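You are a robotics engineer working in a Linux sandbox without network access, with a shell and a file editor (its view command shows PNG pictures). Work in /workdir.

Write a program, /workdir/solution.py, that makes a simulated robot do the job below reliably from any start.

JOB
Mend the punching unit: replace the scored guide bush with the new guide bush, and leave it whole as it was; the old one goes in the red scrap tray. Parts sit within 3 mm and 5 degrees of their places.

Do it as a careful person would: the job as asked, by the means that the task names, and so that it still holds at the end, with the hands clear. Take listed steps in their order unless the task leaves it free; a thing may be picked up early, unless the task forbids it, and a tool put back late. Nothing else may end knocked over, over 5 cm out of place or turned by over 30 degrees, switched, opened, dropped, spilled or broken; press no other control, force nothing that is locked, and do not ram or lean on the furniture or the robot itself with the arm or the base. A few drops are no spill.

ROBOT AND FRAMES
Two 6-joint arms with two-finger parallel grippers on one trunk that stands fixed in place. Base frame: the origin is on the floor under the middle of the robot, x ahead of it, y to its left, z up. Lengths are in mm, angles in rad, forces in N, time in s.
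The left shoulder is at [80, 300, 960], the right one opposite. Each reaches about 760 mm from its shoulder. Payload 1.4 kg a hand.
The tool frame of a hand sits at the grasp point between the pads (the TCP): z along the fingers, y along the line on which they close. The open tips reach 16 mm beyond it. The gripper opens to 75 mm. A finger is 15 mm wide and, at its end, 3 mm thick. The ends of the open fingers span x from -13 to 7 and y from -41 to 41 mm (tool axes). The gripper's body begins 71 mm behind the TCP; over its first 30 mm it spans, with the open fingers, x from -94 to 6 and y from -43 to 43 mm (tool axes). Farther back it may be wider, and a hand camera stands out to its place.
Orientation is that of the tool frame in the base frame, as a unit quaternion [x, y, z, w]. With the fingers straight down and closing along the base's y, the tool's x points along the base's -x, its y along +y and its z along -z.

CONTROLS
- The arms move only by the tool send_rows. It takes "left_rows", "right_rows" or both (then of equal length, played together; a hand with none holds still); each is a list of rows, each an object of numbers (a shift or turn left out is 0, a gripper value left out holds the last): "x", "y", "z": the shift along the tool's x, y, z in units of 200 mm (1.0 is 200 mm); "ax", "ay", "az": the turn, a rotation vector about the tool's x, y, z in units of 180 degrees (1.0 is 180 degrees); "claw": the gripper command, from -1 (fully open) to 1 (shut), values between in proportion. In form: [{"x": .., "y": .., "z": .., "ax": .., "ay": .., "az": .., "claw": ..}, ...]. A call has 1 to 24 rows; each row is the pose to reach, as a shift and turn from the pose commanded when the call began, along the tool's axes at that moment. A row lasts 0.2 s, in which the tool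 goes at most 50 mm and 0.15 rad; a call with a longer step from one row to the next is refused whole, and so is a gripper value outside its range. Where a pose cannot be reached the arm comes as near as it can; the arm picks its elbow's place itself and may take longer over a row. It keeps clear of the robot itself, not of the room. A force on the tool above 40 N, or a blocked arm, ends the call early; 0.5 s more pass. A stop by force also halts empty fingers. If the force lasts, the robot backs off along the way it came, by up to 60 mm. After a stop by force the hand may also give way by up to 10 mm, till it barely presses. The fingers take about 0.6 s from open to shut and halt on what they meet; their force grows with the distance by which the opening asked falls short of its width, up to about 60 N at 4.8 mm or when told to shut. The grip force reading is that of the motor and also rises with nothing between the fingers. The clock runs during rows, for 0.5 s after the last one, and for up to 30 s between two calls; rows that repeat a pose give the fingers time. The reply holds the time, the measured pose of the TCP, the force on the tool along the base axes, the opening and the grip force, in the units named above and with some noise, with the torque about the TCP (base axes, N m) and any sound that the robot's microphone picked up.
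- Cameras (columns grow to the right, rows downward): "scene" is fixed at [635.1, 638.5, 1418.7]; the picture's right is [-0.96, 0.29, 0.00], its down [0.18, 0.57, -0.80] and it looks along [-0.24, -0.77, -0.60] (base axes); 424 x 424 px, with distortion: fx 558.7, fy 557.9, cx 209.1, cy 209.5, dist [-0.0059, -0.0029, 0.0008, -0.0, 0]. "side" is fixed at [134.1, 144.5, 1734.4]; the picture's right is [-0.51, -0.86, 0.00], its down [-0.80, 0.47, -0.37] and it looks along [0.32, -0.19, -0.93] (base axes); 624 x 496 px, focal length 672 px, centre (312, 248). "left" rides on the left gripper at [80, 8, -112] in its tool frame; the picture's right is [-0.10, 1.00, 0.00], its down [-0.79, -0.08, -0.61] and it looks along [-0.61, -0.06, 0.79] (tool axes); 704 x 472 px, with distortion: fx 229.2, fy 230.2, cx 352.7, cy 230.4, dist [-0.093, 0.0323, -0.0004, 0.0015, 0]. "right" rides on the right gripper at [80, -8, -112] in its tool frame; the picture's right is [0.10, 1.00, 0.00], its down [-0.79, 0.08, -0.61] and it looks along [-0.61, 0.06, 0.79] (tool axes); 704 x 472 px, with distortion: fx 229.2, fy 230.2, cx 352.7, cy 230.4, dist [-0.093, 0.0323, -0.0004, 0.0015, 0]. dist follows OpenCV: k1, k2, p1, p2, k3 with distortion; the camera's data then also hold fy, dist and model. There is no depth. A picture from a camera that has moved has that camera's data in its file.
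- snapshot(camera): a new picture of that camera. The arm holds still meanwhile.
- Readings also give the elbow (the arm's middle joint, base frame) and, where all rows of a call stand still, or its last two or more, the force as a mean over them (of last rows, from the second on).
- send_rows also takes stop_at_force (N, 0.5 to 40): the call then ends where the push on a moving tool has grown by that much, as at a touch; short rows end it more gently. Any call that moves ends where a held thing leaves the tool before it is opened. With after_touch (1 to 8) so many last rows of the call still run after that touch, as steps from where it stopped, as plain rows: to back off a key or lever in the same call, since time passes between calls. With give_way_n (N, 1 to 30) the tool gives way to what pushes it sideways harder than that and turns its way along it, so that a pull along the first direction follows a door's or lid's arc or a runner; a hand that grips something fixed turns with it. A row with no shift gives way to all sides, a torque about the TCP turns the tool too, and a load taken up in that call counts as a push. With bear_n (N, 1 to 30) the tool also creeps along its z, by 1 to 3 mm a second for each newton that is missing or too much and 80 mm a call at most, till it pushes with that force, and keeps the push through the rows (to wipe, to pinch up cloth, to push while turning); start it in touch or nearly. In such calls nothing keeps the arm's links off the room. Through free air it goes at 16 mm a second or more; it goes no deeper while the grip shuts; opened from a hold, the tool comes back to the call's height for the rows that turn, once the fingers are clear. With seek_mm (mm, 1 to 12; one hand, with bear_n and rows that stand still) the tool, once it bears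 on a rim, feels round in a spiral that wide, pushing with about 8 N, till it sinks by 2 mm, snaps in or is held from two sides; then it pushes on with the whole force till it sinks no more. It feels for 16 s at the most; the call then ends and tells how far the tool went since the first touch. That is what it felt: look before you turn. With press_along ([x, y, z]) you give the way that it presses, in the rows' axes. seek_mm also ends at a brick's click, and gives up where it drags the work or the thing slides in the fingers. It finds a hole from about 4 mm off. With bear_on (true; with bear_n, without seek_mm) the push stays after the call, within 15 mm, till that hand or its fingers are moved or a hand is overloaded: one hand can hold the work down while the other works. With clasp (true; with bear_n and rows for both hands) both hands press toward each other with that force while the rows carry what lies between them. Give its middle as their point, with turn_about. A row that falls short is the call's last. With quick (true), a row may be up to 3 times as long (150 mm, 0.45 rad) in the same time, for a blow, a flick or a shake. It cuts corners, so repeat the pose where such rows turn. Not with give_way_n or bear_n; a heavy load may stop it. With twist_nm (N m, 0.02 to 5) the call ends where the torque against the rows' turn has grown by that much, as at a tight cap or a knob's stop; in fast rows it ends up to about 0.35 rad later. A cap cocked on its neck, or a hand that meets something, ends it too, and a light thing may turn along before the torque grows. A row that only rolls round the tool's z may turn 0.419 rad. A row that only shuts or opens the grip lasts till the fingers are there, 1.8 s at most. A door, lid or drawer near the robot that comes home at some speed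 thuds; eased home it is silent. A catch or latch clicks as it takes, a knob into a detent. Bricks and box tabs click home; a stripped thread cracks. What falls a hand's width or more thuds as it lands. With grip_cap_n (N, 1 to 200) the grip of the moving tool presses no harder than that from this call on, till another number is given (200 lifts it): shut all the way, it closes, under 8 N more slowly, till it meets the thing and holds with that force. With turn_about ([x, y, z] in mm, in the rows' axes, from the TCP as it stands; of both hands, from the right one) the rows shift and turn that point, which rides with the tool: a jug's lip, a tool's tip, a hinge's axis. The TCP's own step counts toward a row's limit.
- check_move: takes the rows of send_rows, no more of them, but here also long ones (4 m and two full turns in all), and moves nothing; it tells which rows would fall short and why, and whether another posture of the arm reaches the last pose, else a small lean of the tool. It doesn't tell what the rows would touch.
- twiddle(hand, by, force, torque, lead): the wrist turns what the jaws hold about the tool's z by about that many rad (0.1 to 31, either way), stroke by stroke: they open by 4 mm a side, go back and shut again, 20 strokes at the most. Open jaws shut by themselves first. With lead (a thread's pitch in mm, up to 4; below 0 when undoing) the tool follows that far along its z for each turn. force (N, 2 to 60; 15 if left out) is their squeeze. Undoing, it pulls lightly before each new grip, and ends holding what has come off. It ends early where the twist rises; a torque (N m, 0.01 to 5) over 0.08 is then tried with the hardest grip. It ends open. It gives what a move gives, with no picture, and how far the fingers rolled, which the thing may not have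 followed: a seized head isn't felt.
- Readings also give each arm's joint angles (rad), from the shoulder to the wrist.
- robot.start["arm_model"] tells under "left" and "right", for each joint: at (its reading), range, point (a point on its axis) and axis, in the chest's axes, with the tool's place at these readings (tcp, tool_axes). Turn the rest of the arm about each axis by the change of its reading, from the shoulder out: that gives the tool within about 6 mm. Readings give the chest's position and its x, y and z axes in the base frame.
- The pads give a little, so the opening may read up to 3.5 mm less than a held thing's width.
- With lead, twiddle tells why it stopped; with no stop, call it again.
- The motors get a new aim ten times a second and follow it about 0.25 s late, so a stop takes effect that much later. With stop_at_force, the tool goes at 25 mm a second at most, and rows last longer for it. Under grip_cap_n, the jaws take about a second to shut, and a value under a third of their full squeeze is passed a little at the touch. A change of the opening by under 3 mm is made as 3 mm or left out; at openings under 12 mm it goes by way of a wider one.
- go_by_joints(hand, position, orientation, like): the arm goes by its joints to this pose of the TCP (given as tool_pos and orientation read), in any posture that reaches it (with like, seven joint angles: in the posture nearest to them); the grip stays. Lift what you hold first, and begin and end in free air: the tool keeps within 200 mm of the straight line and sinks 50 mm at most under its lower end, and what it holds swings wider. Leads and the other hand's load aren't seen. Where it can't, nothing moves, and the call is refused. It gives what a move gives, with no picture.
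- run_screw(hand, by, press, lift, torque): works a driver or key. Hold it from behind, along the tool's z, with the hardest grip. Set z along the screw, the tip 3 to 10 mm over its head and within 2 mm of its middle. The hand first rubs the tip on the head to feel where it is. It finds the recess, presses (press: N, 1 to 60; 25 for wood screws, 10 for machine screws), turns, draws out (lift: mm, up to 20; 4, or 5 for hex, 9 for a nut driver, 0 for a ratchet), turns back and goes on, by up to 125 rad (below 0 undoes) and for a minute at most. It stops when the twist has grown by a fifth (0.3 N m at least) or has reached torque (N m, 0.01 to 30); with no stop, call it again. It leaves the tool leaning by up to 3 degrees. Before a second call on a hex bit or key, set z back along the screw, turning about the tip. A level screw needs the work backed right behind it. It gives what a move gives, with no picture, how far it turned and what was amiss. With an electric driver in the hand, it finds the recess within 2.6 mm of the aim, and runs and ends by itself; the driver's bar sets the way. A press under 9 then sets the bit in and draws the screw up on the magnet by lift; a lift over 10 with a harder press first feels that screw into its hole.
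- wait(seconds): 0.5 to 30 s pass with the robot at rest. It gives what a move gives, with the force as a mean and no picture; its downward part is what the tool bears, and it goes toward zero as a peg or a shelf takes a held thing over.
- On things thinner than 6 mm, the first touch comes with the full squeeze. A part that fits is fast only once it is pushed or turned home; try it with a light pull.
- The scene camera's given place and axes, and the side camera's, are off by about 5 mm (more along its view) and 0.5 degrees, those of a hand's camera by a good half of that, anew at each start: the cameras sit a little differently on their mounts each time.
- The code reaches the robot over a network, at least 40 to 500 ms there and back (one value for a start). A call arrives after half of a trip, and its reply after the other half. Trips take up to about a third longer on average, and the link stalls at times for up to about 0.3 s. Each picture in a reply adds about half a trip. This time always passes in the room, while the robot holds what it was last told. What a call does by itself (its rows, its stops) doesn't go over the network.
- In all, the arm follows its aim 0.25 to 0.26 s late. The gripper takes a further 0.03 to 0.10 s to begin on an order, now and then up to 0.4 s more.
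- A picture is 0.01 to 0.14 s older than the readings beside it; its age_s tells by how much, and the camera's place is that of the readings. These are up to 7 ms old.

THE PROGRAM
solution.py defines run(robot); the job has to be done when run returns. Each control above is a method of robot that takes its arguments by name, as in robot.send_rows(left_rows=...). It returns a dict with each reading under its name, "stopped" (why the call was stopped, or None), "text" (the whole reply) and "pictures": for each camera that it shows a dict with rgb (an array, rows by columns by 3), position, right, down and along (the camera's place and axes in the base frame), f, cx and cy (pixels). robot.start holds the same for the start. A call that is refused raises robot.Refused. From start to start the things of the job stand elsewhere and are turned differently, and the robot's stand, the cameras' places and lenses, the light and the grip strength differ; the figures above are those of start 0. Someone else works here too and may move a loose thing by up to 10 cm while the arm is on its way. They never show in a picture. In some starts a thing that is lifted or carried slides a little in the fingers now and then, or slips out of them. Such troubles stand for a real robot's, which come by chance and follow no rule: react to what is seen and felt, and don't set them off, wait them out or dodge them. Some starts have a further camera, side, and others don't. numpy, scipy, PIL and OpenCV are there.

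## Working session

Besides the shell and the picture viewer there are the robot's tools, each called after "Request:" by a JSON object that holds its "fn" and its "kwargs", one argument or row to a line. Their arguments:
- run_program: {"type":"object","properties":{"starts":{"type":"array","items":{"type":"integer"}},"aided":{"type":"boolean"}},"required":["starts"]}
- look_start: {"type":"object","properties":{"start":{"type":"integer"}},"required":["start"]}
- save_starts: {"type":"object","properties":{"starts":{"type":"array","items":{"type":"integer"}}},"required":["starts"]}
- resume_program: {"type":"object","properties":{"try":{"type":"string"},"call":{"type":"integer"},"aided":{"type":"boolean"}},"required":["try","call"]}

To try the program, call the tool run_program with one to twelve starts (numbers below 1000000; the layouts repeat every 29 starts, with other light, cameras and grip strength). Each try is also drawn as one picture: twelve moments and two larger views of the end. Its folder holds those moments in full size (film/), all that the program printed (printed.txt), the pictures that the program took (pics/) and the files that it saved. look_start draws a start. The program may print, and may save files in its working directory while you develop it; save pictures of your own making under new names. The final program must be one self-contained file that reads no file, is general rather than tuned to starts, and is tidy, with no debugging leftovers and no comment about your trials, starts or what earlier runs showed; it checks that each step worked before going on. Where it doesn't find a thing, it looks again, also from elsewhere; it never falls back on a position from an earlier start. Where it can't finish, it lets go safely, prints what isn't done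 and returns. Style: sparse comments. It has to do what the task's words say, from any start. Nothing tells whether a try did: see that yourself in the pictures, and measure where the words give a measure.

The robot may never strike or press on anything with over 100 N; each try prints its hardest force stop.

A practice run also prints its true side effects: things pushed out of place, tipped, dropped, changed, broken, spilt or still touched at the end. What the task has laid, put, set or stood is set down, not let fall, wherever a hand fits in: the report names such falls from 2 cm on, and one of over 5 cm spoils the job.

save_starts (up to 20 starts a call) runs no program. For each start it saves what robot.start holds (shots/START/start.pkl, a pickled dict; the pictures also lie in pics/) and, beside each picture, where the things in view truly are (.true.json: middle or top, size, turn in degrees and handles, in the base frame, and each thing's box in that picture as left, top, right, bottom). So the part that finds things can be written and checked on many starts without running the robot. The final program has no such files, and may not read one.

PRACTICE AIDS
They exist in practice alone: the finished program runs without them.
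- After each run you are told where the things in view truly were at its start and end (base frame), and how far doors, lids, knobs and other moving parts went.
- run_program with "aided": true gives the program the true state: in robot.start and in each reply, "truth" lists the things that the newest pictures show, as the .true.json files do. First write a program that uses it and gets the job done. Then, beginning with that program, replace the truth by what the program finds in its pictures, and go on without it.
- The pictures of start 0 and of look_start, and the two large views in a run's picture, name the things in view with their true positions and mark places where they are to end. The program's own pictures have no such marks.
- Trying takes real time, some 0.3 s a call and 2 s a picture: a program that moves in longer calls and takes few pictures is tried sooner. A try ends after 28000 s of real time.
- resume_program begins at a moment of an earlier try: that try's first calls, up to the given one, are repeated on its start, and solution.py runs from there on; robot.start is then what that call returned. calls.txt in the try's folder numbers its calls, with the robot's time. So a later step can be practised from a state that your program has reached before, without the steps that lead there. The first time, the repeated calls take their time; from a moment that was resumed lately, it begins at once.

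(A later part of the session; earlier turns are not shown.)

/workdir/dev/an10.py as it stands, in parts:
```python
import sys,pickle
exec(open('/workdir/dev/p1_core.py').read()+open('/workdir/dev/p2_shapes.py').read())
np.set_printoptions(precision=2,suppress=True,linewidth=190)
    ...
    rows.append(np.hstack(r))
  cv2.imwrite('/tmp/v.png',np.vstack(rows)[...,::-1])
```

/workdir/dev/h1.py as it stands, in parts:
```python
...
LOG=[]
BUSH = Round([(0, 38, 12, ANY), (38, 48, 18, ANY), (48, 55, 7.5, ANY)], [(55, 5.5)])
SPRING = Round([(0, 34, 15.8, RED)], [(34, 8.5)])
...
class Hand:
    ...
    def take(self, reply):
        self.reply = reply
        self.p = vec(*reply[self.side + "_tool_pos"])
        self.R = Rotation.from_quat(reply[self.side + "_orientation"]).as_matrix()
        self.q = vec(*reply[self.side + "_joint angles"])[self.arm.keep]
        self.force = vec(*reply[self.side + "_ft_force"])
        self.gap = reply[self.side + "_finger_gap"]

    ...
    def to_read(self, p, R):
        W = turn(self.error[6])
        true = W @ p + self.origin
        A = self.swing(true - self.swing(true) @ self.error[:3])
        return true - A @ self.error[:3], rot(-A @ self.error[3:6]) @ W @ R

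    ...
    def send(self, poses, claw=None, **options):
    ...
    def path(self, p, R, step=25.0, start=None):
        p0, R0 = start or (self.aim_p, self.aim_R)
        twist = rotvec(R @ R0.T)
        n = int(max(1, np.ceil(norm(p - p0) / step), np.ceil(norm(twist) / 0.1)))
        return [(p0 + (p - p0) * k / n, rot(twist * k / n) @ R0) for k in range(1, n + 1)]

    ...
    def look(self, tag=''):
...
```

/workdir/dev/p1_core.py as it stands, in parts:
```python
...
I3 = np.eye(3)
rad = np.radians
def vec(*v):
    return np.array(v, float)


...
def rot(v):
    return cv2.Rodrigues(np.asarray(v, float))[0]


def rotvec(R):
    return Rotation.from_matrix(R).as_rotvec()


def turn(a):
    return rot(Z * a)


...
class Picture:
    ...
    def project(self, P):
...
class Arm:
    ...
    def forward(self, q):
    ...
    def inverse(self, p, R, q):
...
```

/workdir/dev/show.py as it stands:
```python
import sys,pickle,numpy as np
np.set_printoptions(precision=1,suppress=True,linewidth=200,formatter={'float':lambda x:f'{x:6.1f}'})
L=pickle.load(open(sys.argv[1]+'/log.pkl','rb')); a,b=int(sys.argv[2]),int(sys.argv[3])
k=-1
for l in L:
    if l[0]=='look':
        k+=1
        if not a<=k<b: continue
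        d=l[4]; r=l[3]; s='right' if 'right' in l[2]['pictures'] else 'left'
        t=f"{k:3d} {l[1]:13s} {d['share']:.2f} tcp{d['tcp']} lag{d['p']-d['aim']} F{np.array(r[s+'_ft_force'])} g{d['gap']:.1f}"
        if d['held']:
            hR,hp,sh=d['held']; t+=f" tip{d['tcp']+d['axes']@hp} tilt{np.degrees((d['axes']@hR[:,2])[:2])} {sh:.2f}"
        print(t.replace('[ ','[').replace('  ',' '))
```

```bash
cd /workdir && python3 dev/show.py runs/007_start0 45 125 | cut -c1-150
```

```text
 45 park_over   0.98 tcp[ -1.2  98.3 132.6] lag[ 0.7  -2.3  0.8] F[ -7.9  -5.5  -2.6] g30.4 tip[ 3.1 101.8 101.3] tilt[ -1.4  -1.0] 0.81
 46 park_align  0.99 tcp[ -7.2 101.3 116.9] lag[ -2.8  -2.1  -4.1] F[ -0.1  -0.9  -1.6] g30.4 tip[ -5.4 102.9  86.1] tilt[ 1.3  1.0] 0.85
 47 park_align  0.98 tcp[ -3.5 103.2 116.0] lag[ -3.6  -2.1  -7.2] F[ 0.6  0.5  -1.8] g30.4 tip[ -1.3 105.2  85.4] tilt[ 0.3  0.3] 0.90
 48 park_align  0.99 tcp[ -2.3 103.2 116.7] lag[ -2.8  -2.3  -8.2] F[ -0.8  -0.5  -1.4] g30.4 tip[ 0.1 105.3  86.1] tilt[ -0.0  0.2] 0.84
 49 park_align  1.00 tcp[ -1.0 102.1 119.2] lag[ -1.9  -2.4  -7.2] F[ 2.2  1.2  -1.3] g30.4 tip[ 1.2 104.1  88.7] tilt[ 0.1  -0.0] 0.82
 50 park_align  0.97 tcp[ -1.1 103.2 123.3] lag[ -1.5  -1.7  -3.8] F[ -2.1  -0.7  -1.1] g30.4 tip[ 1.3 105.4  92.7] tilt[ 0.1  -0.2] 0.82
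 51 park_down   0.99 tcp[ -0.4 103.6 123.5] lag[ -0.7  -1.2  1.1] F[ 4.5  2.5  -0.2] g30.4 tip[ 2.1 105.9  92.8] tilt[ -0.2  -0.4] 0.84
 52 park_down   0.99 tcp[ -1.9 102.9 115.4] lag[ -1.8  -2.3  -2.2] F[ 3.1  1.5  1.3] g30.4 tip[ 0.5 105.1  84.8] tilt[ -0.1  -0.2] 0.87
 53 park_down   1.00 tcp[ -1.1 103.5 112.3] lag[ -1.0  -1.8  -0.2] F[ 3.5  1.7  0.4] g30.4 tip[ 1.5 105.8  81.7] tilt[ -0.5  -0.3] 0.87
 54 park_end   0.99 tcp[ -0.1 104.1 112.0] lag[ -0.3  -1.2  4.2] F[ 3.9  1.6  4.2] g30.4 tip[ 2.6 106.5  81.5] tilt[ -0.9  -0.4] 0.87
 55 park_open   1.00 tcp[ -0.1 104.2 112.0] lag[ -0.3  -1.4  4.4] F[ -0.1  0.2  -0.4] g60.4
 56 park_left   0.98 tcp[ -0.1 103.5 129.7] lag[ -0.5  -0.9  -7.1] F[ -1.9  -0.9  -1.8] g60.4
 57 park_up    0.95 tcp[ 0.5 102.6 191.3] lag[ -0.1  -0.6  1.1] F[ -5.2  -2.6  -2.5] g74.9
 58 spigot    0.98 tcp[ 18.6  4.5 145.1] lag[ -1.4  1.3  -5.2] F[ 5.3  2.1  -0.1] g74.9
 59 old_above   0.99 tcp[ -3.1  -3.6 144.4] lag[ 3.4  -0.5  11.4] F[ -0.2  0.4  2.1] g74.9
 60 old_align   0.97 tcp[ -5.5  -4.1 108.7] lag[ -0.1  -1.5  0.7] F[ 0.5  -0.4  1.0] g74.9
 61 old_align   0.97 tcp[ -5.4  -2.9 107.2] lag[ -0.3  -1.0  -0.7] F[ -1.9  -0.9  -0.9] g74.9
 62 old_down   0.98 tcp[ -2.4  -1.7 101.4] lag[ 2.8  -0.1  8.4] F[ 0.5  -0.3  1.5] g74.9
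 63 old_shut   0.94 tcp[ -2.9  -1.2 100.9] lag[ 2.3  0.1  8.1] F[ 0.3  -0.2  2.5] g35.0
 64 old_shut2   0.97 tcp[ -2.8  -1.2 100.8] lag[ 2.3  0.1  8.1] F[ 0.3  -0.2  2.5] g35.0 tip[ 0.8  0.4  43.1] tilt[ 0.5  0.4] 0.66
 65 old_lift   0.97 tcp[ -2.7  -1.2 100.8] lag[ 2.3  0.4  0.3] F[ -2.8  -0.7  -1.2] g35.0 tip[ 0.6  0.6  43.0] tilt[ 0.8  0.4] 0.68
 66 old_lift   0.97 tcp[ -2.7  -1.2 100.7] lag[ 1.9  0.7  -7.1] F[ -0.4  0.5  -5.3] g35.0 tip[ 2.2  1.3  42.4] tilt[ -0.2  -0.1] 0.68
 67 old_lift   0.97 tcp[ -2.7  -1.2 100.8] lag[ 1.6  0.6 -18.4] F[ 1.2  0.2 -13.1] g35.0 tip[ 3.4  1.5  42.2] tilt[ -1.3  -0.1] 0.70
 68 old_lift   0.79 tcp[ -5.4  -2.8 105.2] lag[ -4.5  -1.4 -36.2] F[ 0.6  0.8 -18.3] g35.0 tip[ -0.7  -0.9  46.4] tilt[ -0.5  0.4] 0.61
 69 old_lift   0.31 tcp[-15.0  -4.9 109.9] lag[-14.1  -3.5 -51.6] F[ -0.8  1.2 -22.4] g34.6 tip[-13.0  -3.1  51.0] tilt[ 1.1  -0.2] 0.61
 70 old_lift   0.28 tcp[-20.9  -6.1 117.7] lag[-20.0  -4.8 -63.7] F[ -0.4  1.2 -24.7] g34.3 tip[-18.2  -4.5  57.7] tilt[ -1.2  -0.7] 0.58
 71 old_lift   0.28 tcp[-23.9  -6.8 131.6] lag[-23.0  -5.5 -69.9] F[ 0.0  0.8 -22.9] g34.3 tip[-19.2  -3.8  70.3] tilt[ -3.4  -2.2] 0.69
 72 tray_over   1.00 tcp[-30.0 174.0 131.5] lag[ -0.6  0.2  -0.2] F[ -2.8  -3.3  -2.3] g34.3 tip[-25.6 178.0  68.1] tilt[ -3.1  -1.9] 0.80
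 73 tray_align  0.99 tcp[-31.3 173.2 124.8] lag[ -0.4  -0.2  -0.2] F[ 2.1  1.3  -0.2] g34.3 tip[-27.3 176.9  61.3] tilt[ -2.8  -1.6] 0.82
 74 tray_align  0.99 tcp[-32.4 171.9 121.0] lag[ -0.7  0.1  -0.2] F[ 1.3  1.5  -1.2] g34.3 tip[-28.7 175.5  57.3] tilt[ -2.6  -1.4] 0.80
 75 tray_align  1.00 tcp[-33.0 174.1 124.4] lag[ -0.3  -0.2  0.0] F[ -1.5  -1.3  -1.6] g34.3 tip[-29.2 177.9  60.8] tilt[ -2.7  -1.6] 0.81
 76 tray_align  1.00 tcp[-32.3 175.2 124.2] lag[ -0.4  -0.2  -0.2] F[ -2.7  -3.3  -0.2] g34.3 tip[-28.4 179.2  60.7] tilt[ -2.8  -1.8] 0.81
 77 tray_align  1.00 tcp[-32.5 175.4 122.8] lag[ -0.2  -0.2  -0.3] F[ -0.9  -0.9  -1.2] g34.3 tip[-28.6 179.4  59.3] tilt[ -2.7  -1.8] 0.82
 78 tray_down   1.00 tcp[-37.0 169.5  95.8] lag[ -5.3  -4.8 -21.4] F[ 6.0  5.2  -3.2] g34.3 tip[-35.2 171.0  32.1] tilt[ -0.9  0.5] 0.81
 79 tray_down   1.00 tcp[-35.2 172.0  97.4] lag[ -3.4  -2.8 -14.9] F[ 7.5  5.0  -2.6] g34.3 tip[-32.7 174.2  33.8] tilt[ -1.6  -0.2] 0.77
 80 tray_down   1.00 tcp[-36.7 170.1  90.8] lag[ -5.0  -4.6 -16.8] F[ 5.3  5.3  -2.0] g34.3 tip[-34.6 172.0  27.3] tilt[ -1.2  -0.1] 0.79
 81 tray_end   1.00 tcp[-35.6 171.6  90.2] lag[ -3.8  -2.9 -12.6] F[ 1.5  0.5  -2.3] g34.3 tip[-33.2 173.9  26.7] tilt[ -1.5  -0.5] 0.71
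 82 tray_open   1.00 tcp[-34.6 173.2  92.9] lag[ -2.6  -1.6 -10.1] F[ 0.7  -0.1  -1.3] g60.1
 83 tray_left   1.00 tcp[-33.0 176.4 140.0] lag[ -0.3  1.5  6.8] F[ -0.2  -0.9  0.6] g60.1
 84 tray_up    1.00 tcp[-33.0 176.5 139.9] lag[ -0.7  -0.0  0.0] F[ 0.5  -0.8  0.6] g74.9
 85        0.95 tcp[ 1.1  37.3 190.6] lag[ -2.5  0.5 -10.3] F[ 5.9  4.2  1.4] g74.9
 86 seat     0.94 tcp[ 22.9  4.7 154.9] lag[ -2.6  0.1  3.9] F[ -4.1  -0.9  0.6] g74.9
 87 seat     0.92 tcp[ 0.8  -9.8 104.5] lag[ -1.4  -3.5 -10.8] F[ 4.3  1.5  -0.5] g74.9
 88 new_above   0.93 tcp[-68.1 -47.3  85.2] lag[ -1.0  1.7  2.0] F[ 1.0  -0.4  1.6] g74.9
 89 new_align   0.79 tcp[-76.6 -40.5  57.3] lag[ -3.1  -0.4  -2.9] F[ -1.8  -1.1  -0.2] g74.9
 90 new_align   0.78 tcp[-71.2 -38.0  58.8] lag[ -2.6  0.1  -3.3] F[ -0.2  -0.8  -0.7] g74.9
 91 new_down   0.78 tcp[-68.4 -36.1  53.0] lag[ 0.5  1.0  3.7] F[ 0.3  -0.2  1.0] g74.9
 92 new_shut   0.88 tcp[-68.3 -36.7  50.9] lag[ 0.1  -0.4  1.9] F[ 0.8  -0.5  1.0] g0.0
 93 new_shut2   0.89 tcp[-67.9 -36.3  50.4] lag[ 0.0  -0.4  1.9] F[ 0.8  -0.5  1.0] g0.0 tip[-67.7 -36.5  -0.4] tilt[ 0.0  -0.1] 0.17
 94 new_lift   0.88 tcp[-69.8 -37.7  49.9] lag[ -2.2  -1.4  -6.1] F[ -1.8  -0.8  -0.5] g0.0 tip[-70.0 -38.1  -1.0] tilt[ 0.5  0.2] 0.15
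 95 new_lift   0.91 tcp[-72.9 -39.7  53.4] lag[ -5.3  -2.9 -10.1] F[ -0.4  -0.5  -2.9] g0.0 tip[-73.6 -40.5  2.6] tilt[ 1.1  0.5] 0.19
 96 new_lift   0.92 tcp[-73.0 -39.9  66.3] lag[ -5.4  -2.3  -9.5] F[ 1.9  1.6  -2.5] g0.0 tip[-73.6 -40.7  15.4] tilt[ 1.0  0.5] 0.24
 97 new_lift   0.97 tcp[-74.2 -40.6  87.4] lag[ -5.7  -3.3  -8.9] F[ -2.0  -1.1  -1.7] g0.0 tip[-74.8 -41.5  36.5] tilt[ 1.0  0.6] 0.30
 98 new_lift   0.99 tcp[-72.0 -39.0 105.9] lag[ -3.7  -1.6 -10.6] F[ -1.4  -0.9  -2.4] g0.0 tip[-72.7 -40.0  55.0] tilt[ 1.1  0.7] 0.25
 99 new_lift   1.00 tcp[-71.7 -38.9 126.2] lag[ -3.0  -1.5 -10.6] F[ -0.3  0.4  -1.2] g0.0 tip[-72.4 -39.9  75.3] tilt[ 1.1  0.7] 0.29
100 new_lift   0.93 tcp[-71.8 -39.2 147.6] lag[ -2.2  -2.6  -9.8] F[ -0.2  0.1  -0.9] g0.0 tip[-72.5 -40.2  96.8] tilt[ 1.2  0.8] 0.35
101 new_lift   0.90 tcp[-71.2 -38.8 166.9] lag[ -1.7  -1.8 -10.6] F[ 0.8  0.4  -2.0] g0.0 tip[-72.0 -39.8 116.1] tilt[ 1.2  0.8] 0.30
102 seat_over   0.88 tcp[ -4.5  7.1 165.4] lag[ -1.1  -0.3  -0.1] F[ -5.7  -3.7  -1.1] g0.0 tip[ -4.2  6.9 114.5] tilt[ -0.0  -0.2] 0.20
103 seat_align  0.88 tcp[ -3.3  0.9 137.7] lag[ -3.0  -0.8  -3.5] F[ 2.1  0.5  0.1] g0.0 tip[ -3.7  -0.1  86.8] tilt[ 0.7  0.8] 0.37
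104 seat_align  0.89 tcp[ 0.0  0.6 138.6] lag[ -2.8  -0.6  -4.2] F[ -0.2  0.8  -0.4] g0.0 tip[ 0.2  0.3  87.7] tilt[ 0.1  0.0] 0.33
105 seat_down   0.90 tcp[ 1.9  2.0 138.7] lag[ -0.5  0.0  0.6] F[ 1.6  0.8  0.8] g0.0 tip[ 2.6  2.0  87.8] tilt[ -0.4  -0.3] 0.29
106 seat_down   0.90 tcp[ 1.7  2.0 136.5] lag[ -0.6  -0.2  3.1] F[ 1.1  0.3  0.5] g0.0 tip[ 2.4  1.9  85.6] tilt[ -0.5  -0.3] 0.32
107 seat_down   0.89 tcp[ 2.9  2.7 133.7] lag[ 0.7  0.8  5.1] F[ 0.6  -0.2  1.7] g0.0 tip[ 3.9  2.9  82.8] tilt[ -0.8  -0.5] 0.31
108 seat_down   0.89 tcp[ 2.1  2.2 128.5] lag[ -0.1  0.1  4.8] F[ -0.8  -0.4  0.9] g0.0 tip[ 3.0  2.3  77.6] tilt[ -0.8  -0.4] 0.38
109 seat_down   0.89 tcp[ 1.2  1.6 117.1] lag[ -0.6  -0.2  3.4] F[ 0.0  0.5  1.3] g0.0 tip[ 2.2  1.6  66.2] tilt[ -0.8  -0.4] 0.20
110 seat_down   0.89 tcp[ 1.7  1.9 108.5] lag[ -0.3  -0.1  4.6] F[ -0.5  0.7  2.4] g0.0 tip[ 2.7  2.0  57.6] tilt[ -0.9  -0.5] 0.24
111 seat_down   0.89 tcp[ 1.6  2.0  98.1] lag[ -0.0  0.2  4.1] F[ 1.3  1.2  1.8] g0.0 tip[ 2.8  2.0  47.2] tilt[ -1.0  -0.4] 0.23
112 seat_down   0.89 tcp[ 1.3  1.7  95.9] lag[ -0.5  0.3  11.5] F[ -0.9  -0.2  6.4] g0.0 tip[ 2.5  1.7  45.1] tilt[ -1.0  -0.4] 0.14
113 seat_end   0.89 tcp[ 1.3  1.7  96.0] lag[ -0.6  1.1  15.8] F[ -1.6  -0.2  7.8] g0.0 tip[ 2.5  1.7  45.1] tilt[ -1.1  -0.4] 0.16
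114 seat_open   0.89 tcp[ 2.7  0.9 101.9] lag[ 1.2  -0.3  22.4] F[ -1.4  0.0  2.2] g60.1
115 seat_left   0.89 tcp[ -0.2  -0.9 104.6] lag[ -1.8  -2.3  -4.4] F[ -3.1  -1.6  -1.0] g60.1
116 seat_up    0.94 tcp[ -0.5  -1.6 176.4] lag[ -1.4  -1.9 -11.6] F[ -0.9  -0.5  -2.3] g74.9
117 spring2_above 0.98 tcp[ -9.5  92.9 147.0] lag[ 2.8  -2.4  5.1] F[ 2.8  0.9  2.0] g74.9
118 spring2_align 1.00 tcp[ -7.1 102.5 114.2] lag[ -2.2  -0.8  -4.9] F[ -4.5  -3.6  -0.5] g74.9
119 spring2_align 0.99 tcp[ -3.7 104.1 117.2] lag[ -2.0  -0.2  -4.6] F[ 2.2  2.0  -0.2] g74.9
120 spring2_align 0.99 tcp[ -2.9 101.0 116.3] lag[ -2.4  -2.0  -6.6] F[ -1.3  -1.8  -0.8] g74.9
121 spring2_align 0.99 tcp[ -3.4 102.4 114.9] lag[ -2.4  -1.7  -9.0] F[ 1.7  1.1  0.4] g74.9
122 spring2_align 1.00 tcp[ -2.4 103.6 121.6] lag[ -1.5  -0.9  -4.6] F[ -0.9  -0.5  -0.1] g74.9
123 spring2_down 1.00 tcp[ -2.0 104.0 110.8] lag[ -1.2  -0.0  2.8] F[ 0.5  0.2  1.0] g74.9
124 spring2_shut 0.98 tcp[ -2.1 104.1 109.0] lag[ -1.3  0.1  0.9] F[ -0.1  -0.7  -0.7] g0.0
```

```bash
cd /workdir && cat > dev/sheet.py <<'E'
import sys,pickle,numpy as np,cv2
exec(open('/workdir/dev/p1_core.py').read())
L=pickle.load(open(sys.argv[1]+'/log.pkl','rb')); looks=[l for l in L if l[0]=='look']
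idx=[int(a) for a in sys.argv[2].split(',')]; k=float(sys.argv[3]) if len(sys.argv)>3 else 1.5
C=[float(a) for a in sys.argv[4].split(',')] if len(sys.argv)>4 else None
ims=[]; S=460
for i in idx:
    l=looks[i]; pic=Picture(list(l[2]['pictures'].values())[0]); pic.R,pic.t=l[4]['R'],l[4]['t']
    c=pic.project(vec(*C)) if C else vec(352,150)
    M=np.array([[-k,0,S/2+k*c[0]],[0,-k,S/2+k*c[1]]])
    a=cv2.warpAffine(pic.img,M,(S,S),flags=cv2.INTER_CUBIC); a=(255*(a.clip(0,255)/max(1,np.percentile(a,99.5))).clip(0,1)**0.7).astype(np.uint8).copy()
    cv2.putText(a,f'{i} {l[1]}',(4,16),0,.55,(0,255,255),1); ims.append(a)
while len(ims)%3: ims.append(ims[0]*0)
cv2.imwrite('/tmp/v.png',np.vstack([np.hstack(ims[i:i+3]) for i in range(0,len(ims),3)])[...,::-1])
E
python3 dev/sheet.py runs/007_start0 64,67,68,69,71,72 1.4
python3 - <<'E'
import pickle
L=pickle.load(open('/workdir/runs/007_start0/log.pkl','rb')); looks=[l for l in L if l[0]=='look']
for i in (58,64,66,67,68,69,70,71,72,85):
    print(i,[(t['name'][:9],t.get('centre'),t.get('yaw'),t.get('tilt')) for t in looks[i][2]['truth'] if t['name'] in('punching unit frame','scored guide bush','stripper spring')])
for i in (64,67,69,71,72): print(i,[x for x in looks[i][3]['text'].split('\n') if not x.startswith(('left','chest','right_j','right_el','right_or','right_tool'))])
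E
```

```text
58 [('stripper ', [485.0, -17.0, 839.0], -80.0, 0), ('scored gu', [483.0, -122.0, 811.0], -90.0, 0), ('punching ', [483.0, -67.0, 781.0], -90.0, 0)]
64 [('stripper ', [485.0, -17.0, 839.0], -80.0, 0), ('scored gu', [483.0, -122.0, 811.0], -90.0, 0), ('punching ', [483.0, -67.0, 781.0], -90.0, 0)]
66 [('stripper ', [485.0, -17.0, 839.0], -80.0, 0), ('scored gu', [483.0, -122.0, 811.0], -90.0, 0), ('punching ', [483.0, -67.0, 781.0], -90.0, 0)]
67 [('stripper ', [485.0, -17.0, 839.0], -80.0, 0), ('scored gu', [483.0, -122.0, 812.0], -90.0, 0), ('punching ', [483.0, -67.0, 781.0], -90.0, 0)]
68 [('stripper ', [483.0, -18.0, 839.0], -83.0, 0), ('scored gu', [476.0, -123.0, 813.0], -90.0, 1), ('punching ', [479.0, -68.0, 781.0], -93.0, 0)]
69 [('stripper ', [481.0, -20.0, 839.0], -87.0, 0), ('scored gu', [465.0, -124.0, 816.0], -88.0, 2), ('punching ', [472.0, -69.0, 781.0], -97.0, 0)]
70 [('stripper ', [479.0, -21.0, 839.0], -89.0, 0), ('scored gu', [459.0, -125.0, 822.0], -84.0, 4), ('punching ', [469.0, -70.0, 781.0], -100.0, 0)]
71 [('stripper ', [479.0, -21.0, 839.0], -90.0, 0), ('scored gu', [456.0, -126.0, 835.0], -83.0, 6), ('punching ', [468.0, -70.0, 781.0], -100.0, 0)]
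72 [('stripper ', [532.0, 36.0, 755.0], 9.0, 90), ('scored gu', [460.0, 52.0, 839.0], -67.0, 2), ('punching ', [468.0, -70.0, 781.0], -100.0, 0)]
85 [('stripper ', [531.0, 36.0, 755.0], 9.0, 90), ('scored gu', [453.0, 39.0, 791.0], -66.0, 24), ('punching ', [468.0, -70.0, 781.0], -100.0, 0)]
64 ['clock: 155.0', 'right_ft_force: [0.3, -0.2, 2.5]', 'right_mean force: [0.49, 0.2, 1.92]', 'right_moment: [-0.06, 0.12, -0.05]', 'right_finger_gap: 35.0', 'right_finger_force: 59.0', "right joints allow a turn about the tool's z of: [2.094, -2.094]"]
67 ['clock: 159.4', 'right_ft_force: [1.2, 0.2, -13.1]', 'right_moment: [0.03, -0.16, 0.0]', 'right_finger_gap: 35.0', 'right_finger_force: 59.7', "right joints allow a turn about the tool's z of: [2.094, -2.094]"]
69 ['clock: 162.8', 'right_ft_force: [-0.8, 1.2, -22.4]', 'right_moment: [0.07, -0.15, -0.06]', 'right_finger_gap: 34.6', 'right_finger_force: 58.7', "right joints allow a turn about the tool's z of: [2.094, -2.094]"]
71 ['clock: 166.9', 'right_ft_force: [0.0, 0.8, -22.9]', 'right_moment: [0.11, -0.13, -0.02]', 'right_finger_gap: 34.3', 'right_finger_force: 55.4', "right joints allow a turn about the tool's z of: [2.094, -2.094]"]
72 ['clock: 171.0', 'right_ft_force: [-2.8, -3.3, -2.3]', 'right_moment: [0.0, -0.06, 0.03]', 'right_finger_gap: 34.3', 'right_finger_force: 54.6', "right hand out of reach, approached as far as the arm can: row 14 (row 14: the arm can't take that pose from this posture; short by 6.0 mm and 0.017 rad)", "right joints allow a turn about the tool's z of: [2.094, -2.094]"]
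```

View /tmp/v.png

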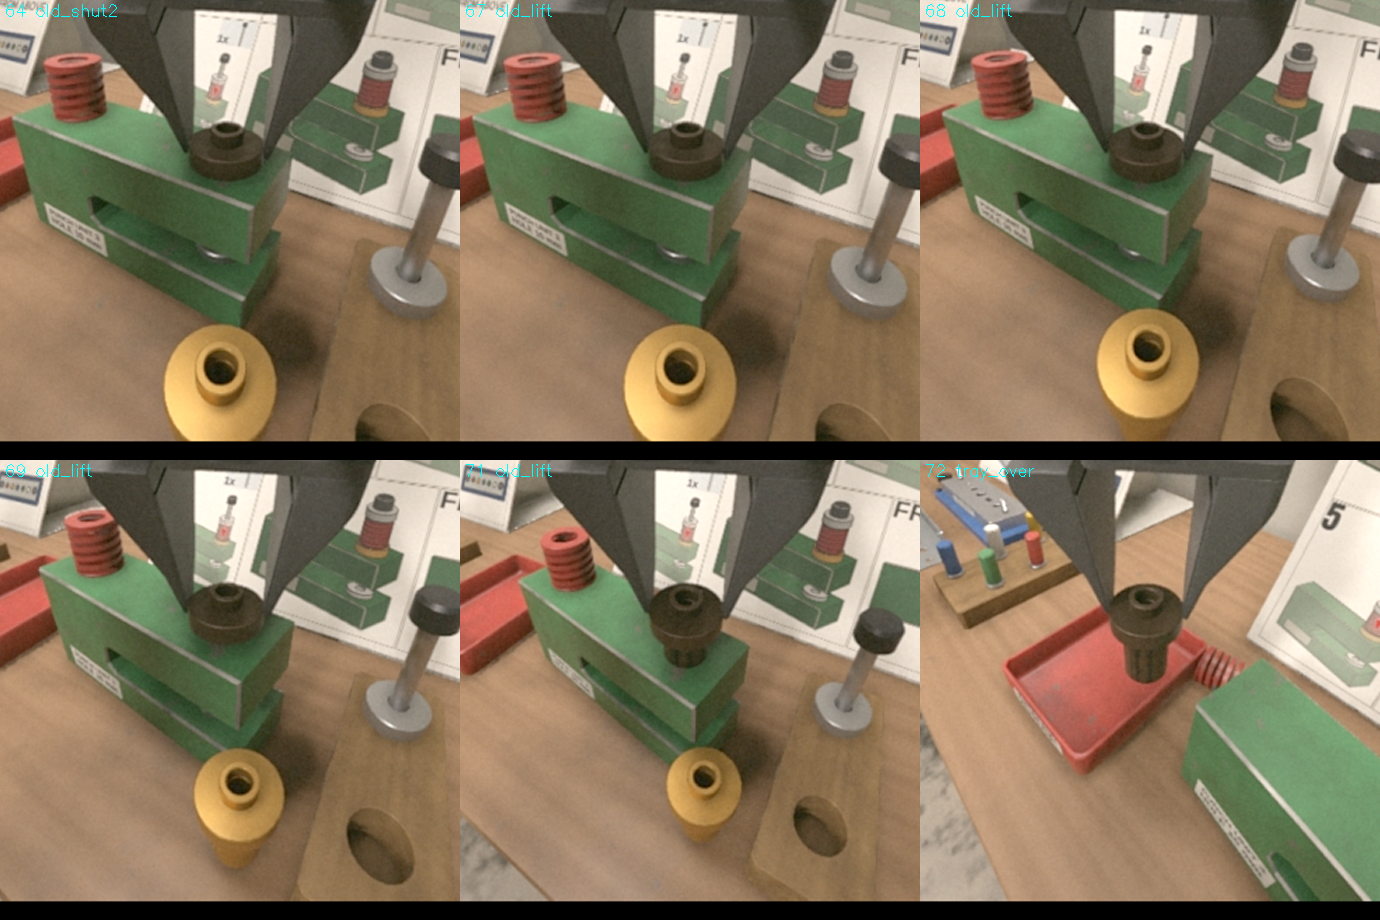

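```bash
cd /workdir
sed -n '1,6p;150,160p' runs/007_start0/calls.txt | cut -c1-150; python3 - <<'E'
import pickle
L=pickle.load(open('/workdir/runs/007_start0/log.pkl','rb'))
c=0;k=-1
for l in L:
    if l[0] in('send','look'): c+=1
    if l[0]=='look':
        k+=1
        if k in(58,62,64): print(k,l[1],c,l[2].get('clock'),l[3]['clock'])
print(c)
E
grep -n "155\.\|154\.\|156\." runs/007_start0/calls.txt | cut -c1-100
```

```text
1 1.7 s send_rows
2 4.0 s send_rows
3 4.1 s snapshot
4 5.5 s send_rows
5 5.7 s snapshot
6 7.0 s send_rows
150 167.0 s snapshot
151 171.0 s send_rows
152 171.1 s snapshot
153 172.0 s send_rows
154 172.2 s snapshot
155 173.1 s send_rows
156 173.3 s snapshot
157 174.2 s send_rows
158 174.4 s snapshot
159 175.3 s send_rows
160 175.5 s snapshot
58 spigot 122 None 138.3
62 old_down 133 None 153.3
64 old_shut2 136 None 155.0
380
134:134 155.0 s send_rows
135:135 155.2 s snapshot
136:136 155.4 s snapshot
137:137 156.6 s send_rows
138:138 156.7 s snapshot
```

```bash
cd /workdir && cat > dev/an11.py <<'E'
import sys,pickle; sys.path.insert(0,'/workdir/dev')
from p1_core import *
np.set_printoptions(precision=1,suppress=True,linewidth=190,formatter={'float':lambda x:f'{x:6.1f}'})
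st=pickle.load(open(f'/workdir/shots/0/start.pkl','rb'))
A=Arm(st['arm_model']['right'],vec(*st['chest position']))
L=pickle.load(open(f'/workdir/runs/007_start0/log.pkl','rb'))
k=-1
for i,l in enumerate(L):
    if l[0]=='send': last=l
    if l[0]=='look':
        k+=1
        if k in (61,64,65,66,67,68,69,70,71,111,112,113,16,17,18,46,47,48,49):
            r=last[2]; q0=vec(*r['right_joint angles'])[A.keep]
            qc,e=A.inverse(last[3],last[4],q0); J=A.forward(q0)[2].copy(); J[:3]/=1000
            print(k,f'{l[1]:12s}','err',(q0-qc)*1000,'tau',(J.T@np.r_[r['right_ft_force'],r['right_moment']]),'q',q0[1:4]*57.3)
E
python3 dev/an11.py
```

```text
16 block_align  err [  -1.5    7.3    2.6    7.7   -3.5   -0.9] tau [   0.3    0.7    0.1   -0.2   -0.1    0.0] q [  29.4   90.7   39.1]
17 block_align  err [   0.5    8.8   11.8    6.2   -2.7    1.1] tau [   0.1    1.3    0.9    0.1   -0.0    0.0] q [  29.7   90.8   38.3]
18 block_align  err [   0.0    5.8    7.3    9.3   -1.0   -3.1] tau [   0.1    1.0    0.7    0.2   -0.1   -0.0] q [  29.8   89.8   38.9]
46 park_align   err [  -0.8    1.4   13.1   -0.5    0.1   -1.1] tau [  -0.3    0.8    0.6    0.2    0.1   -0.1] q [  49.2   61.8   50.8]
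47 park_align   err [  -0.2    9.1    8.7    1.0   -0.4    0.6] tau [   0.0    0.8    0.3   -0.1   -0.0    0.0] q [  49.0   62.5   49.0]
48 park_align   err [  -0.5   10.9    9.7   -1.5    1.6    2.9] tau [   0.0    0.8    0.6    0.3    0.0   -0.0] q [  48.8   62.7   48.7]
49 park_align   err [  -3.2   10.1    7.4   -1.4   -1.9   -3.5] tau [  -0.1    0.4   -0.3   -0.6    0.1    0.0] q [  48.6   62.5   48.9]
61 old_align    err [  -1.4    1.6    0.7    0.2   -0.6   -4.0] tau [  -0.0    0.6    1.0    0.5   -0.0   -0.0] q [  30.1   99.0   22.7]
64 old_shut2    err [  -3.4  -13.3  -11.3   14.1   -1.6   -2.0] tau [  -0.2   -1.0   -0.7   -0.1    0.1    0.0] q [  30.7   99.8   20.5]
65 old_lift     err [  -1.4    0.7   -0.1  -11.1   -1.6   -2.0] tau [   0.2    0.8    1.2    0.6   -0.0    0.0] q [  30.7   99.7   20.6]
66 old_lift     err [  -1.4   13.9   14.2  -37.6   -1.6   -2.0] tau [   0.2    2.2    1.5    0.3   -0.0    0.0] q [  30.7   99.7   20.7]
67 old_lift     err [  -1.4   30.4   34.3  -73.2   -1.6   -2.0] tau [  -0.1    5.4    3.4    0.6    0.1   -0.0] q [  30.6   99.5   21.0]
68 old_lift     err [  -1.4   61.3   50.0  -75.8   -5.6    1.0] tau [   0.2    7.6    4.9    0.9    0.0    0.0] q [  30.8   97.9   24.9]
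69 old_lift     err [   0.6   83.2   65.1  -55.8  -12.6    3.0] tau [   0.6    9.3    6.3    1.1   -0.1    0.1] q [  30.8   95.9   30.2]
70 old_lift     err [   1.6   99.9   79.9  -47.3  -12.6    5.0] tau [   0.5   10.1    6.8    0.9   -0.0    0.1] q [  30.8   93.5   34.9]
71 old_lift     err [   3.6  109.1   80.9  -28.5  -12.6    7.0] tau [   0.3    9.3    6.1    0.6   -0.1    0.0] q [  30.7   89.9   40.3]
111 seat_down    err [   2.2   -5.3   -8.3   12.9    8.2    3.3] tau [   0.2   -0.9   -1.0   -0.4   -0.1    0.1] q [  32.8   95.5   30.1]
112 seat_down    err [   4.2  -20.2  -17.7   38.2    8.2    5.3] tau [   0.1   -2.5   -1.4   -0.1   -0.0    0.0] q [  32.9   95.9   29.6]
113 seat_end     err [   2.2  -27.0  -25.4   52.7    8.2    3.3] tau [   0.2   -3.1   -1.6    0.0   -0.1    0.0] q [  33.0   95.9   29.5]
```

```bash
cd /workdir && cat > dev/tape.py <<'E'


class Tape:
    """dev: records every call; can replay the first n calls of an earlier tape."""
    def __init__(self,robot,path=None,n=0):
        self.robot,self.calls,self.n=robot,[],n
        self.start,self.old=(robot.start,[]) if path is None else pickle.load(open(path,'rb'))
        self.Refused=robot.Refused
    def __getattr__(self,name):
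        def call(**kw):
            i=len(self.calls)
            if i<self.n:
                assert self.old[i][0]==name,(i,self.old[i][0],name)
                r=self.old[i][1]
            else: r=getattr(self.robot,name)(**kw)
            self.calls.append((name,r)); return r
        return call
    def save(self): pickle.dump((self.start,self.calls),open('tape.pkl','wb'))
E
python3 - <<'E'
import pickle
L=pickle.load(open('/workdir/runs/007_start0/log.pkl','rb'))
st=pickle.load(open('/workdir/shots/0/start.pkl','rb'))
calls=[('send_rows',l[2]) if l[0]=='send' else ('snapshot',l[2]) for l in L if l[0] in('send','look')]
pickle.dump((st,calls),open('/workdir/runs/007_start0/tape.pkl','wb'))
sends=[l for l in L if l[0] in('send','look')][:136]
s=[l for l in sends if l[0]=='send'][-1]; k=sends[-1]
pickle.dump(dict(aim=(s[3],s[4]),reply=s[2],look=k[4],mount=[l for l in L if l[0]=='mount'][-1],start=st),open('/workdir/dev/state136.pkl','wb'))
E
cat > dev/e5.py <<'E'
def run(robot):
    try: go(robot)
    finally: pickle.dump(LOG,open('log.pkl','wb'))
def restore(robot):
    S=pickle.load(open('/workdir/dev/state136.pkl','rb'))
    class R: start=S['start']
    H=Hand(R,'right'); H.robot=robot; H.take(S['reply']); H.aim_p,H.aim_R=S['aim']; H.origin=vec(483,-122,740)
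    H.error=S['look']['error']; H.doubt*=0.01; H.last_look=H.p; H.mount.p,H.mount.R=S['mount'][1],rot(S['mount'][2])
    H.held=(BUSH,)+S['look']['held'][:2]; LOG.extend([('mount',)]*8); H.things=[(SPRING,vec(2,105,82))]
    return H
def go(robot):
    H=restore(robot)
    q,_=H.arm.inverse(H.p,H.R,H.q); p0,R0=H.p.copy(),H.R.copy(); a,A,J=H.arm.forward(q)
    def off(dq):
        b,B,_=H.arm.forward(q+dq); return p0+b-a,B@A.T@R0
    def test(dq):
        P=off(vec(*dq)/1000); H.send(H.path(*P,4)+[P]*3)
        r=H.reply; J=H.arm.forward(H.q)[2].copy(); J[:3]/=1000
        print(dq,'moved',np.round((H.q-q)*1000),'F',r['right_ft_force'],r['right_moment'],'tau',np.round(J.T@np.r_[r['right_ft_force'],r['right_moment']],1))
    z=(0,0,0,0,0,0)
    for dq in [z,(0,-40,0,0,0,0),z,(0,0,-40,0,0,0),z,(0,0,0,-50,0,0),z,(0,0,0,50,0,0),z,(0,-40,-30,-20,0,0),(0,-60,-50,-30,0,0)]: test(dq)
    H.look(tag='pull')
    c=H.to_read(vec(0,0,87),I3)[0]
    P,Q=off(vec(0,-45,-37,0,0,0)/1000)
    for k in range(3):
        for a_ in (10,-10):
            T=turn(rad(a_)); g=(P+(T@(p0-c)-(p0-c)),T@Q)
            H.send(H.path(*g,3)+[g]); pic=H.look(tag='twist'); r=H.reply
            print(a_,np.round(H.p-p0,1),np.round(np.degrees(rotvec(H.R@R0.T)),1),r['right_ft_force'],r['right_moment'],[(t['centre'],t['yaw'],t['tilt']) for t in LOG[-1][2]['truth'] if t['name'][:6] in('scored','punchi')])
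E
cat dev/p1_core.py dev/p2_shapes.py dev/h1.py dev/e5.py > solution.py
```

```text
(no output)
```

Request:
{"fn": "resume_program", "kwargs": {
  "try": "007_start0",
  "call": 136,
  "aided": true
}}

```text
start 0: the program ran to its end; ended at 192 s after 24 calls; force stops 0; side effects: pu worn is still touched; picture: runs/008_start0/film.png
truly, at the start (base frame, mm): guide bush middle [415.0, -159.0, 767.0], turned -17.0 degrees; stripper spring middle [483.0, -122.0, 849.0], turned -90.0 degrees; spring collar middle [483.0, -122.0, 871.0], turned -90.0 degrees; headed punch middle [483.0, -122.0, 838.0], turned -90.0 degrees; scored guide bush middle [483.0, -122.0, 811.0], turned -90.0 degrees; red scrap tray top [473.0, 100.0, 744.0], turned -90.0 degrees; blue plug gauge middle [425.0, 297.0, 773.0], turned -90.0 degrees; green plug gauge middle [449.0, 253.0, 773.0], turned -90.0 degrees; white plug gauge middle [473.0, 297.0, 773.0], turned -90.0 degrees; tool block middle [463.0, -215.0, 755.0], turned -90.0 degrees; red plug gauge middle [497.0, 253.0, 773.0], turned -90.0 degrees; gauge block middle [473.0, 275.0, 751.0], turned -90.0 degrees; yellow plug gauge middle [521.0, 297.0, 773.0], turned -90.0 degrees; punching unit frame middle [483.0, -66.0, 781.0], turned -90.0 degrees; stamped bracket middle [417.0, 470.0, 751.0], turned -90.0 degrees; scrap tray middle [473.0, 100.0, 754.0], turned -90.0 degrees
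truly, at the end (base frame, mm): guide bush middle [415.0, -159.0, 767.0], turned -17.0 degrees; stripper spring middle [485.0, -17.0, 839.0], turned -80.0 degrees; spring collar middle [498.0, -214.0, 775.0], turned -102.0 degrees; headed punch middle [498.0, -214.0, 798.0], turned -100.0 degrees; scored guide bush middle [483.0, -122.0, 815.0], turned -98.0 degrees; red scrap tray top [473.0, 100.0, 744.0], turned -90.0 degrees; punching unit frame middle [483.0, -67.0, 781.0], turned -90.0 degrees; tool block middle [463.0, -215.0, 755.0], turned -90.0 degrees; leaflet middle [678.0, -166.0, 873.0], turned -92.0 degrees; scrap tray middle [473.0, 100.0, 754.0], turned -90.0 degrees; blue plug gauge middle [425.0, 297.0, 773.0], turned -90.0 degrees; stamped bracket middle [417.0, 470.0, 751.0], turned -90.0 degrees; white plug gauge middle [473.0, 297.0, 773.0], turned -90.0 degrees; green plug gauge middle [449.0, 253.0, 773.0], turned -90.0 degrees; red plug gauge middle [497.0, 253.0, 773.0], turned -90.0 degrees; gauge block middle [473.0, 275.0, 751.0], turned -90.0 degrees
(0, 0, 0, 0, 0, 0) moved [-2.  1. -2.  4. -1. -1.] F [-0.7, -0.9, 0.4] [-0.01, -0.07, -0.01] tau [-0.3 -0.1  0.2  0.1  0.1 -0. ]
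(0, -40, 0, 0, 0, 0) moved [-2. -3. -2.  2. -1. -1.] F [3.2, 1.9, -5.1] [-0.04, -0.06, -0.01] tau [ 0.2  1.8  0.2 -0.5 -0.  -0. ]
(0, 0, 0, 0, 0, 0) moved [ 0.  1.  0.  0. -1. -1.] F [-0.9, -0.7, 0.9] [0.0, -0.01, -0.03] tau [-0.2 -0.3  0.1  0.2  0.1  0. ]
(0, 0, -40, 0, 0, 0) moved [ -2.   6. -18.  19.  -1.  -1.] F [-3.1, -2.1, -4.0] [0.03, -0.13, 0.0] tau [-0.3  2.1  2.3  1.   0.1 -0. ]
(0, 0, 0, 0, 0, 0) moved [ -2.   4. -11.  12.  -1.  -1.] F [2.8, 1.4, 0.7] [-0.09, 0.08, -0.03] tau [ 0.1 -0.6 -1.2 -0.7  0.   0. ]
(0, 0, 0, -50, 0, 0) moved [-2.  1. -4.  2. -1. -1.] F [-0.4, -0.5, 2.4] [-0.03, 0.1, -0.05] tau [-0.2 -0.9 -0.4  0.   0.1  0. ]
(0, 0, 0, 0, 0, 0) moved [-2.  1. -2.  2. -1. -1.] F [-0.9, -0.5, 0.9] [0.0, -0.03, 0.0] tau [-0.1 -0.3  0.1  0.1  0.  -0. ]
(0, 0, 0, 50, 0, 0) moved [ 0.  1. -2.  4. -1. -1.] F [1.1, 0.4, -0.9] [0.03, -0.03, 0.01] tau [-0.   0.2 -0.2 -0.2 -0.  -0. ]
(0, 0, 0, 0, 0, 0) moved [-2.  1. -2.  2. -1. -1.] F [-0.4, -0.1, -1.7] [0.03, 0.03, -0.04] tau [-0.   0.8  0.7  0.2 -0.   0.1]
(0, -40, -30, -20, 0, 0) moved [ 0. -1. -4.  4. -1. -1.] F [0.2, -0.3, -8.3] [0.02, -0.07, -0.02] tau [-0.2  3.6  2.4  0.6  0.1 -0. ]
(0, -60, -50, -30, 0, 0) moved [-2. -3. -6.  4. -1. -1.] F [1.0, 1.1, -12.3] [0.03, -0.06, 0.0] tau [ 0.3  5.2  3.2  0.6 -0.1  0. ]
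10 [ 1.1 -1.1  2.5] [ 0.5 -0.1  8.1] [-1.3, 0.5, -10.0] [0.0, -0.18, -0.23] [([483.0, -122.0, 812.0], -82.0, 0), ([483.0, -67.0, 781.0], -90.0, 0)]
-10 [-0.5  1.3  3.1] [-0.4 -0.1 -7.9] [-0.1, -0.5, -7.2] [0.06, -0.14, 0.25] [([483.0, -122.0, 813.0], -98.0, 1), ([483.0, -67.0, 781.0], -90.0, 0)]
10 [ 1.1 -1.2  3.6] [0.4 0.2 8.1] [-2.7, 0.6, -9.2] [0.05, -0.07, -0.19] [([483.0, -122.0, 813.0], -82.0, 1), ([483.0, -67.0, 781.0], -90.0, 0)]
-10 [-0.4  1.5  4.2] [-0.9 -0.2 -8.2] [1.0, -0.5, -8.4] [0.05, -0.02, 0.2] [([483.0, -122.0, 814.0], -98.0, 1), ([483.0, -67.0, 781.0], -90.0, 0)]
10 [ 1.2 -1.4  4.3] [0.7 0.2 8.3] [-4.1, 0.3, -6.8] [-0.02, -0.13, -0.29] [([483.0, -122.0, 814.0], -82.0, 1), ([483.0, -67.0, 781.0], -90.0, 0)]
-10 [-0.2  1.1  5. ] [-0.7 -0.  -7.9] [0.3, -1.0, -6.1] [0.04, -0.07, 0.21] [([483.0, -122.0, 815.0], -98.0, 1), ([483.0, -67.0, 781.0], -90.0, 0)]
```

```bash
cd /workdir
cat > dev/sheet2.py <<'E'
import sys,pickle,numpy as np,cv2
exec(open('/workdir/dev/p1_core.py').read())
L=pickle.load(open(sys.argv[1]+'/log.pkl','rb')); looks=[l for l in L if l[0]=='look']
ims=[]; S=460
for a in sys.argv[2:]:
    i,w,*C=[float(x) for x in a.split(',')]; i=int(i)
    l=looks[i]; pic=Picture(list(l[2]['pictures'].values())[0]); pic.R,pic.t=l[4]['R'],l[4]['t']
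    C=vec(*C); c=pic.project(C); k=S/w*((C-pic.t)@pic.R[:,2])/230
    M=np.array([[-k,0,S/2+k*c[0]],[0,-k,S/2+k*c[1]]])
    a=cv2.warpAffine(pic.img,M,(S,S),flags=cv2.INTER_CUBIC); a=(255*(a.clip(0,255)/max(1,np.percentile(a,99.5))).clip(0,1)**0.7).astype(np.uint8).copy()
    cv2.putText(a,f'{i} {l[1]}',(4,16),0,.55,(0,255,255),1); ims.append(a)
while len(ims)%3: ims.append(ims[0]*0)
cv2.imwrite('/tmp/v.png',np.vstack([np.hstack(ims[i:i+3]) for i in range(0,len(ims),3)])[...,::-1])
E
python3 dev/sheet2.py runs/007_start0 87,60,0,0,82 58,60,0,0,92 19,60,14,-93,36 38,70,0,0,115 72,70,-25,178,90 35,70,14,-93,40
```

```text
(no output)
```

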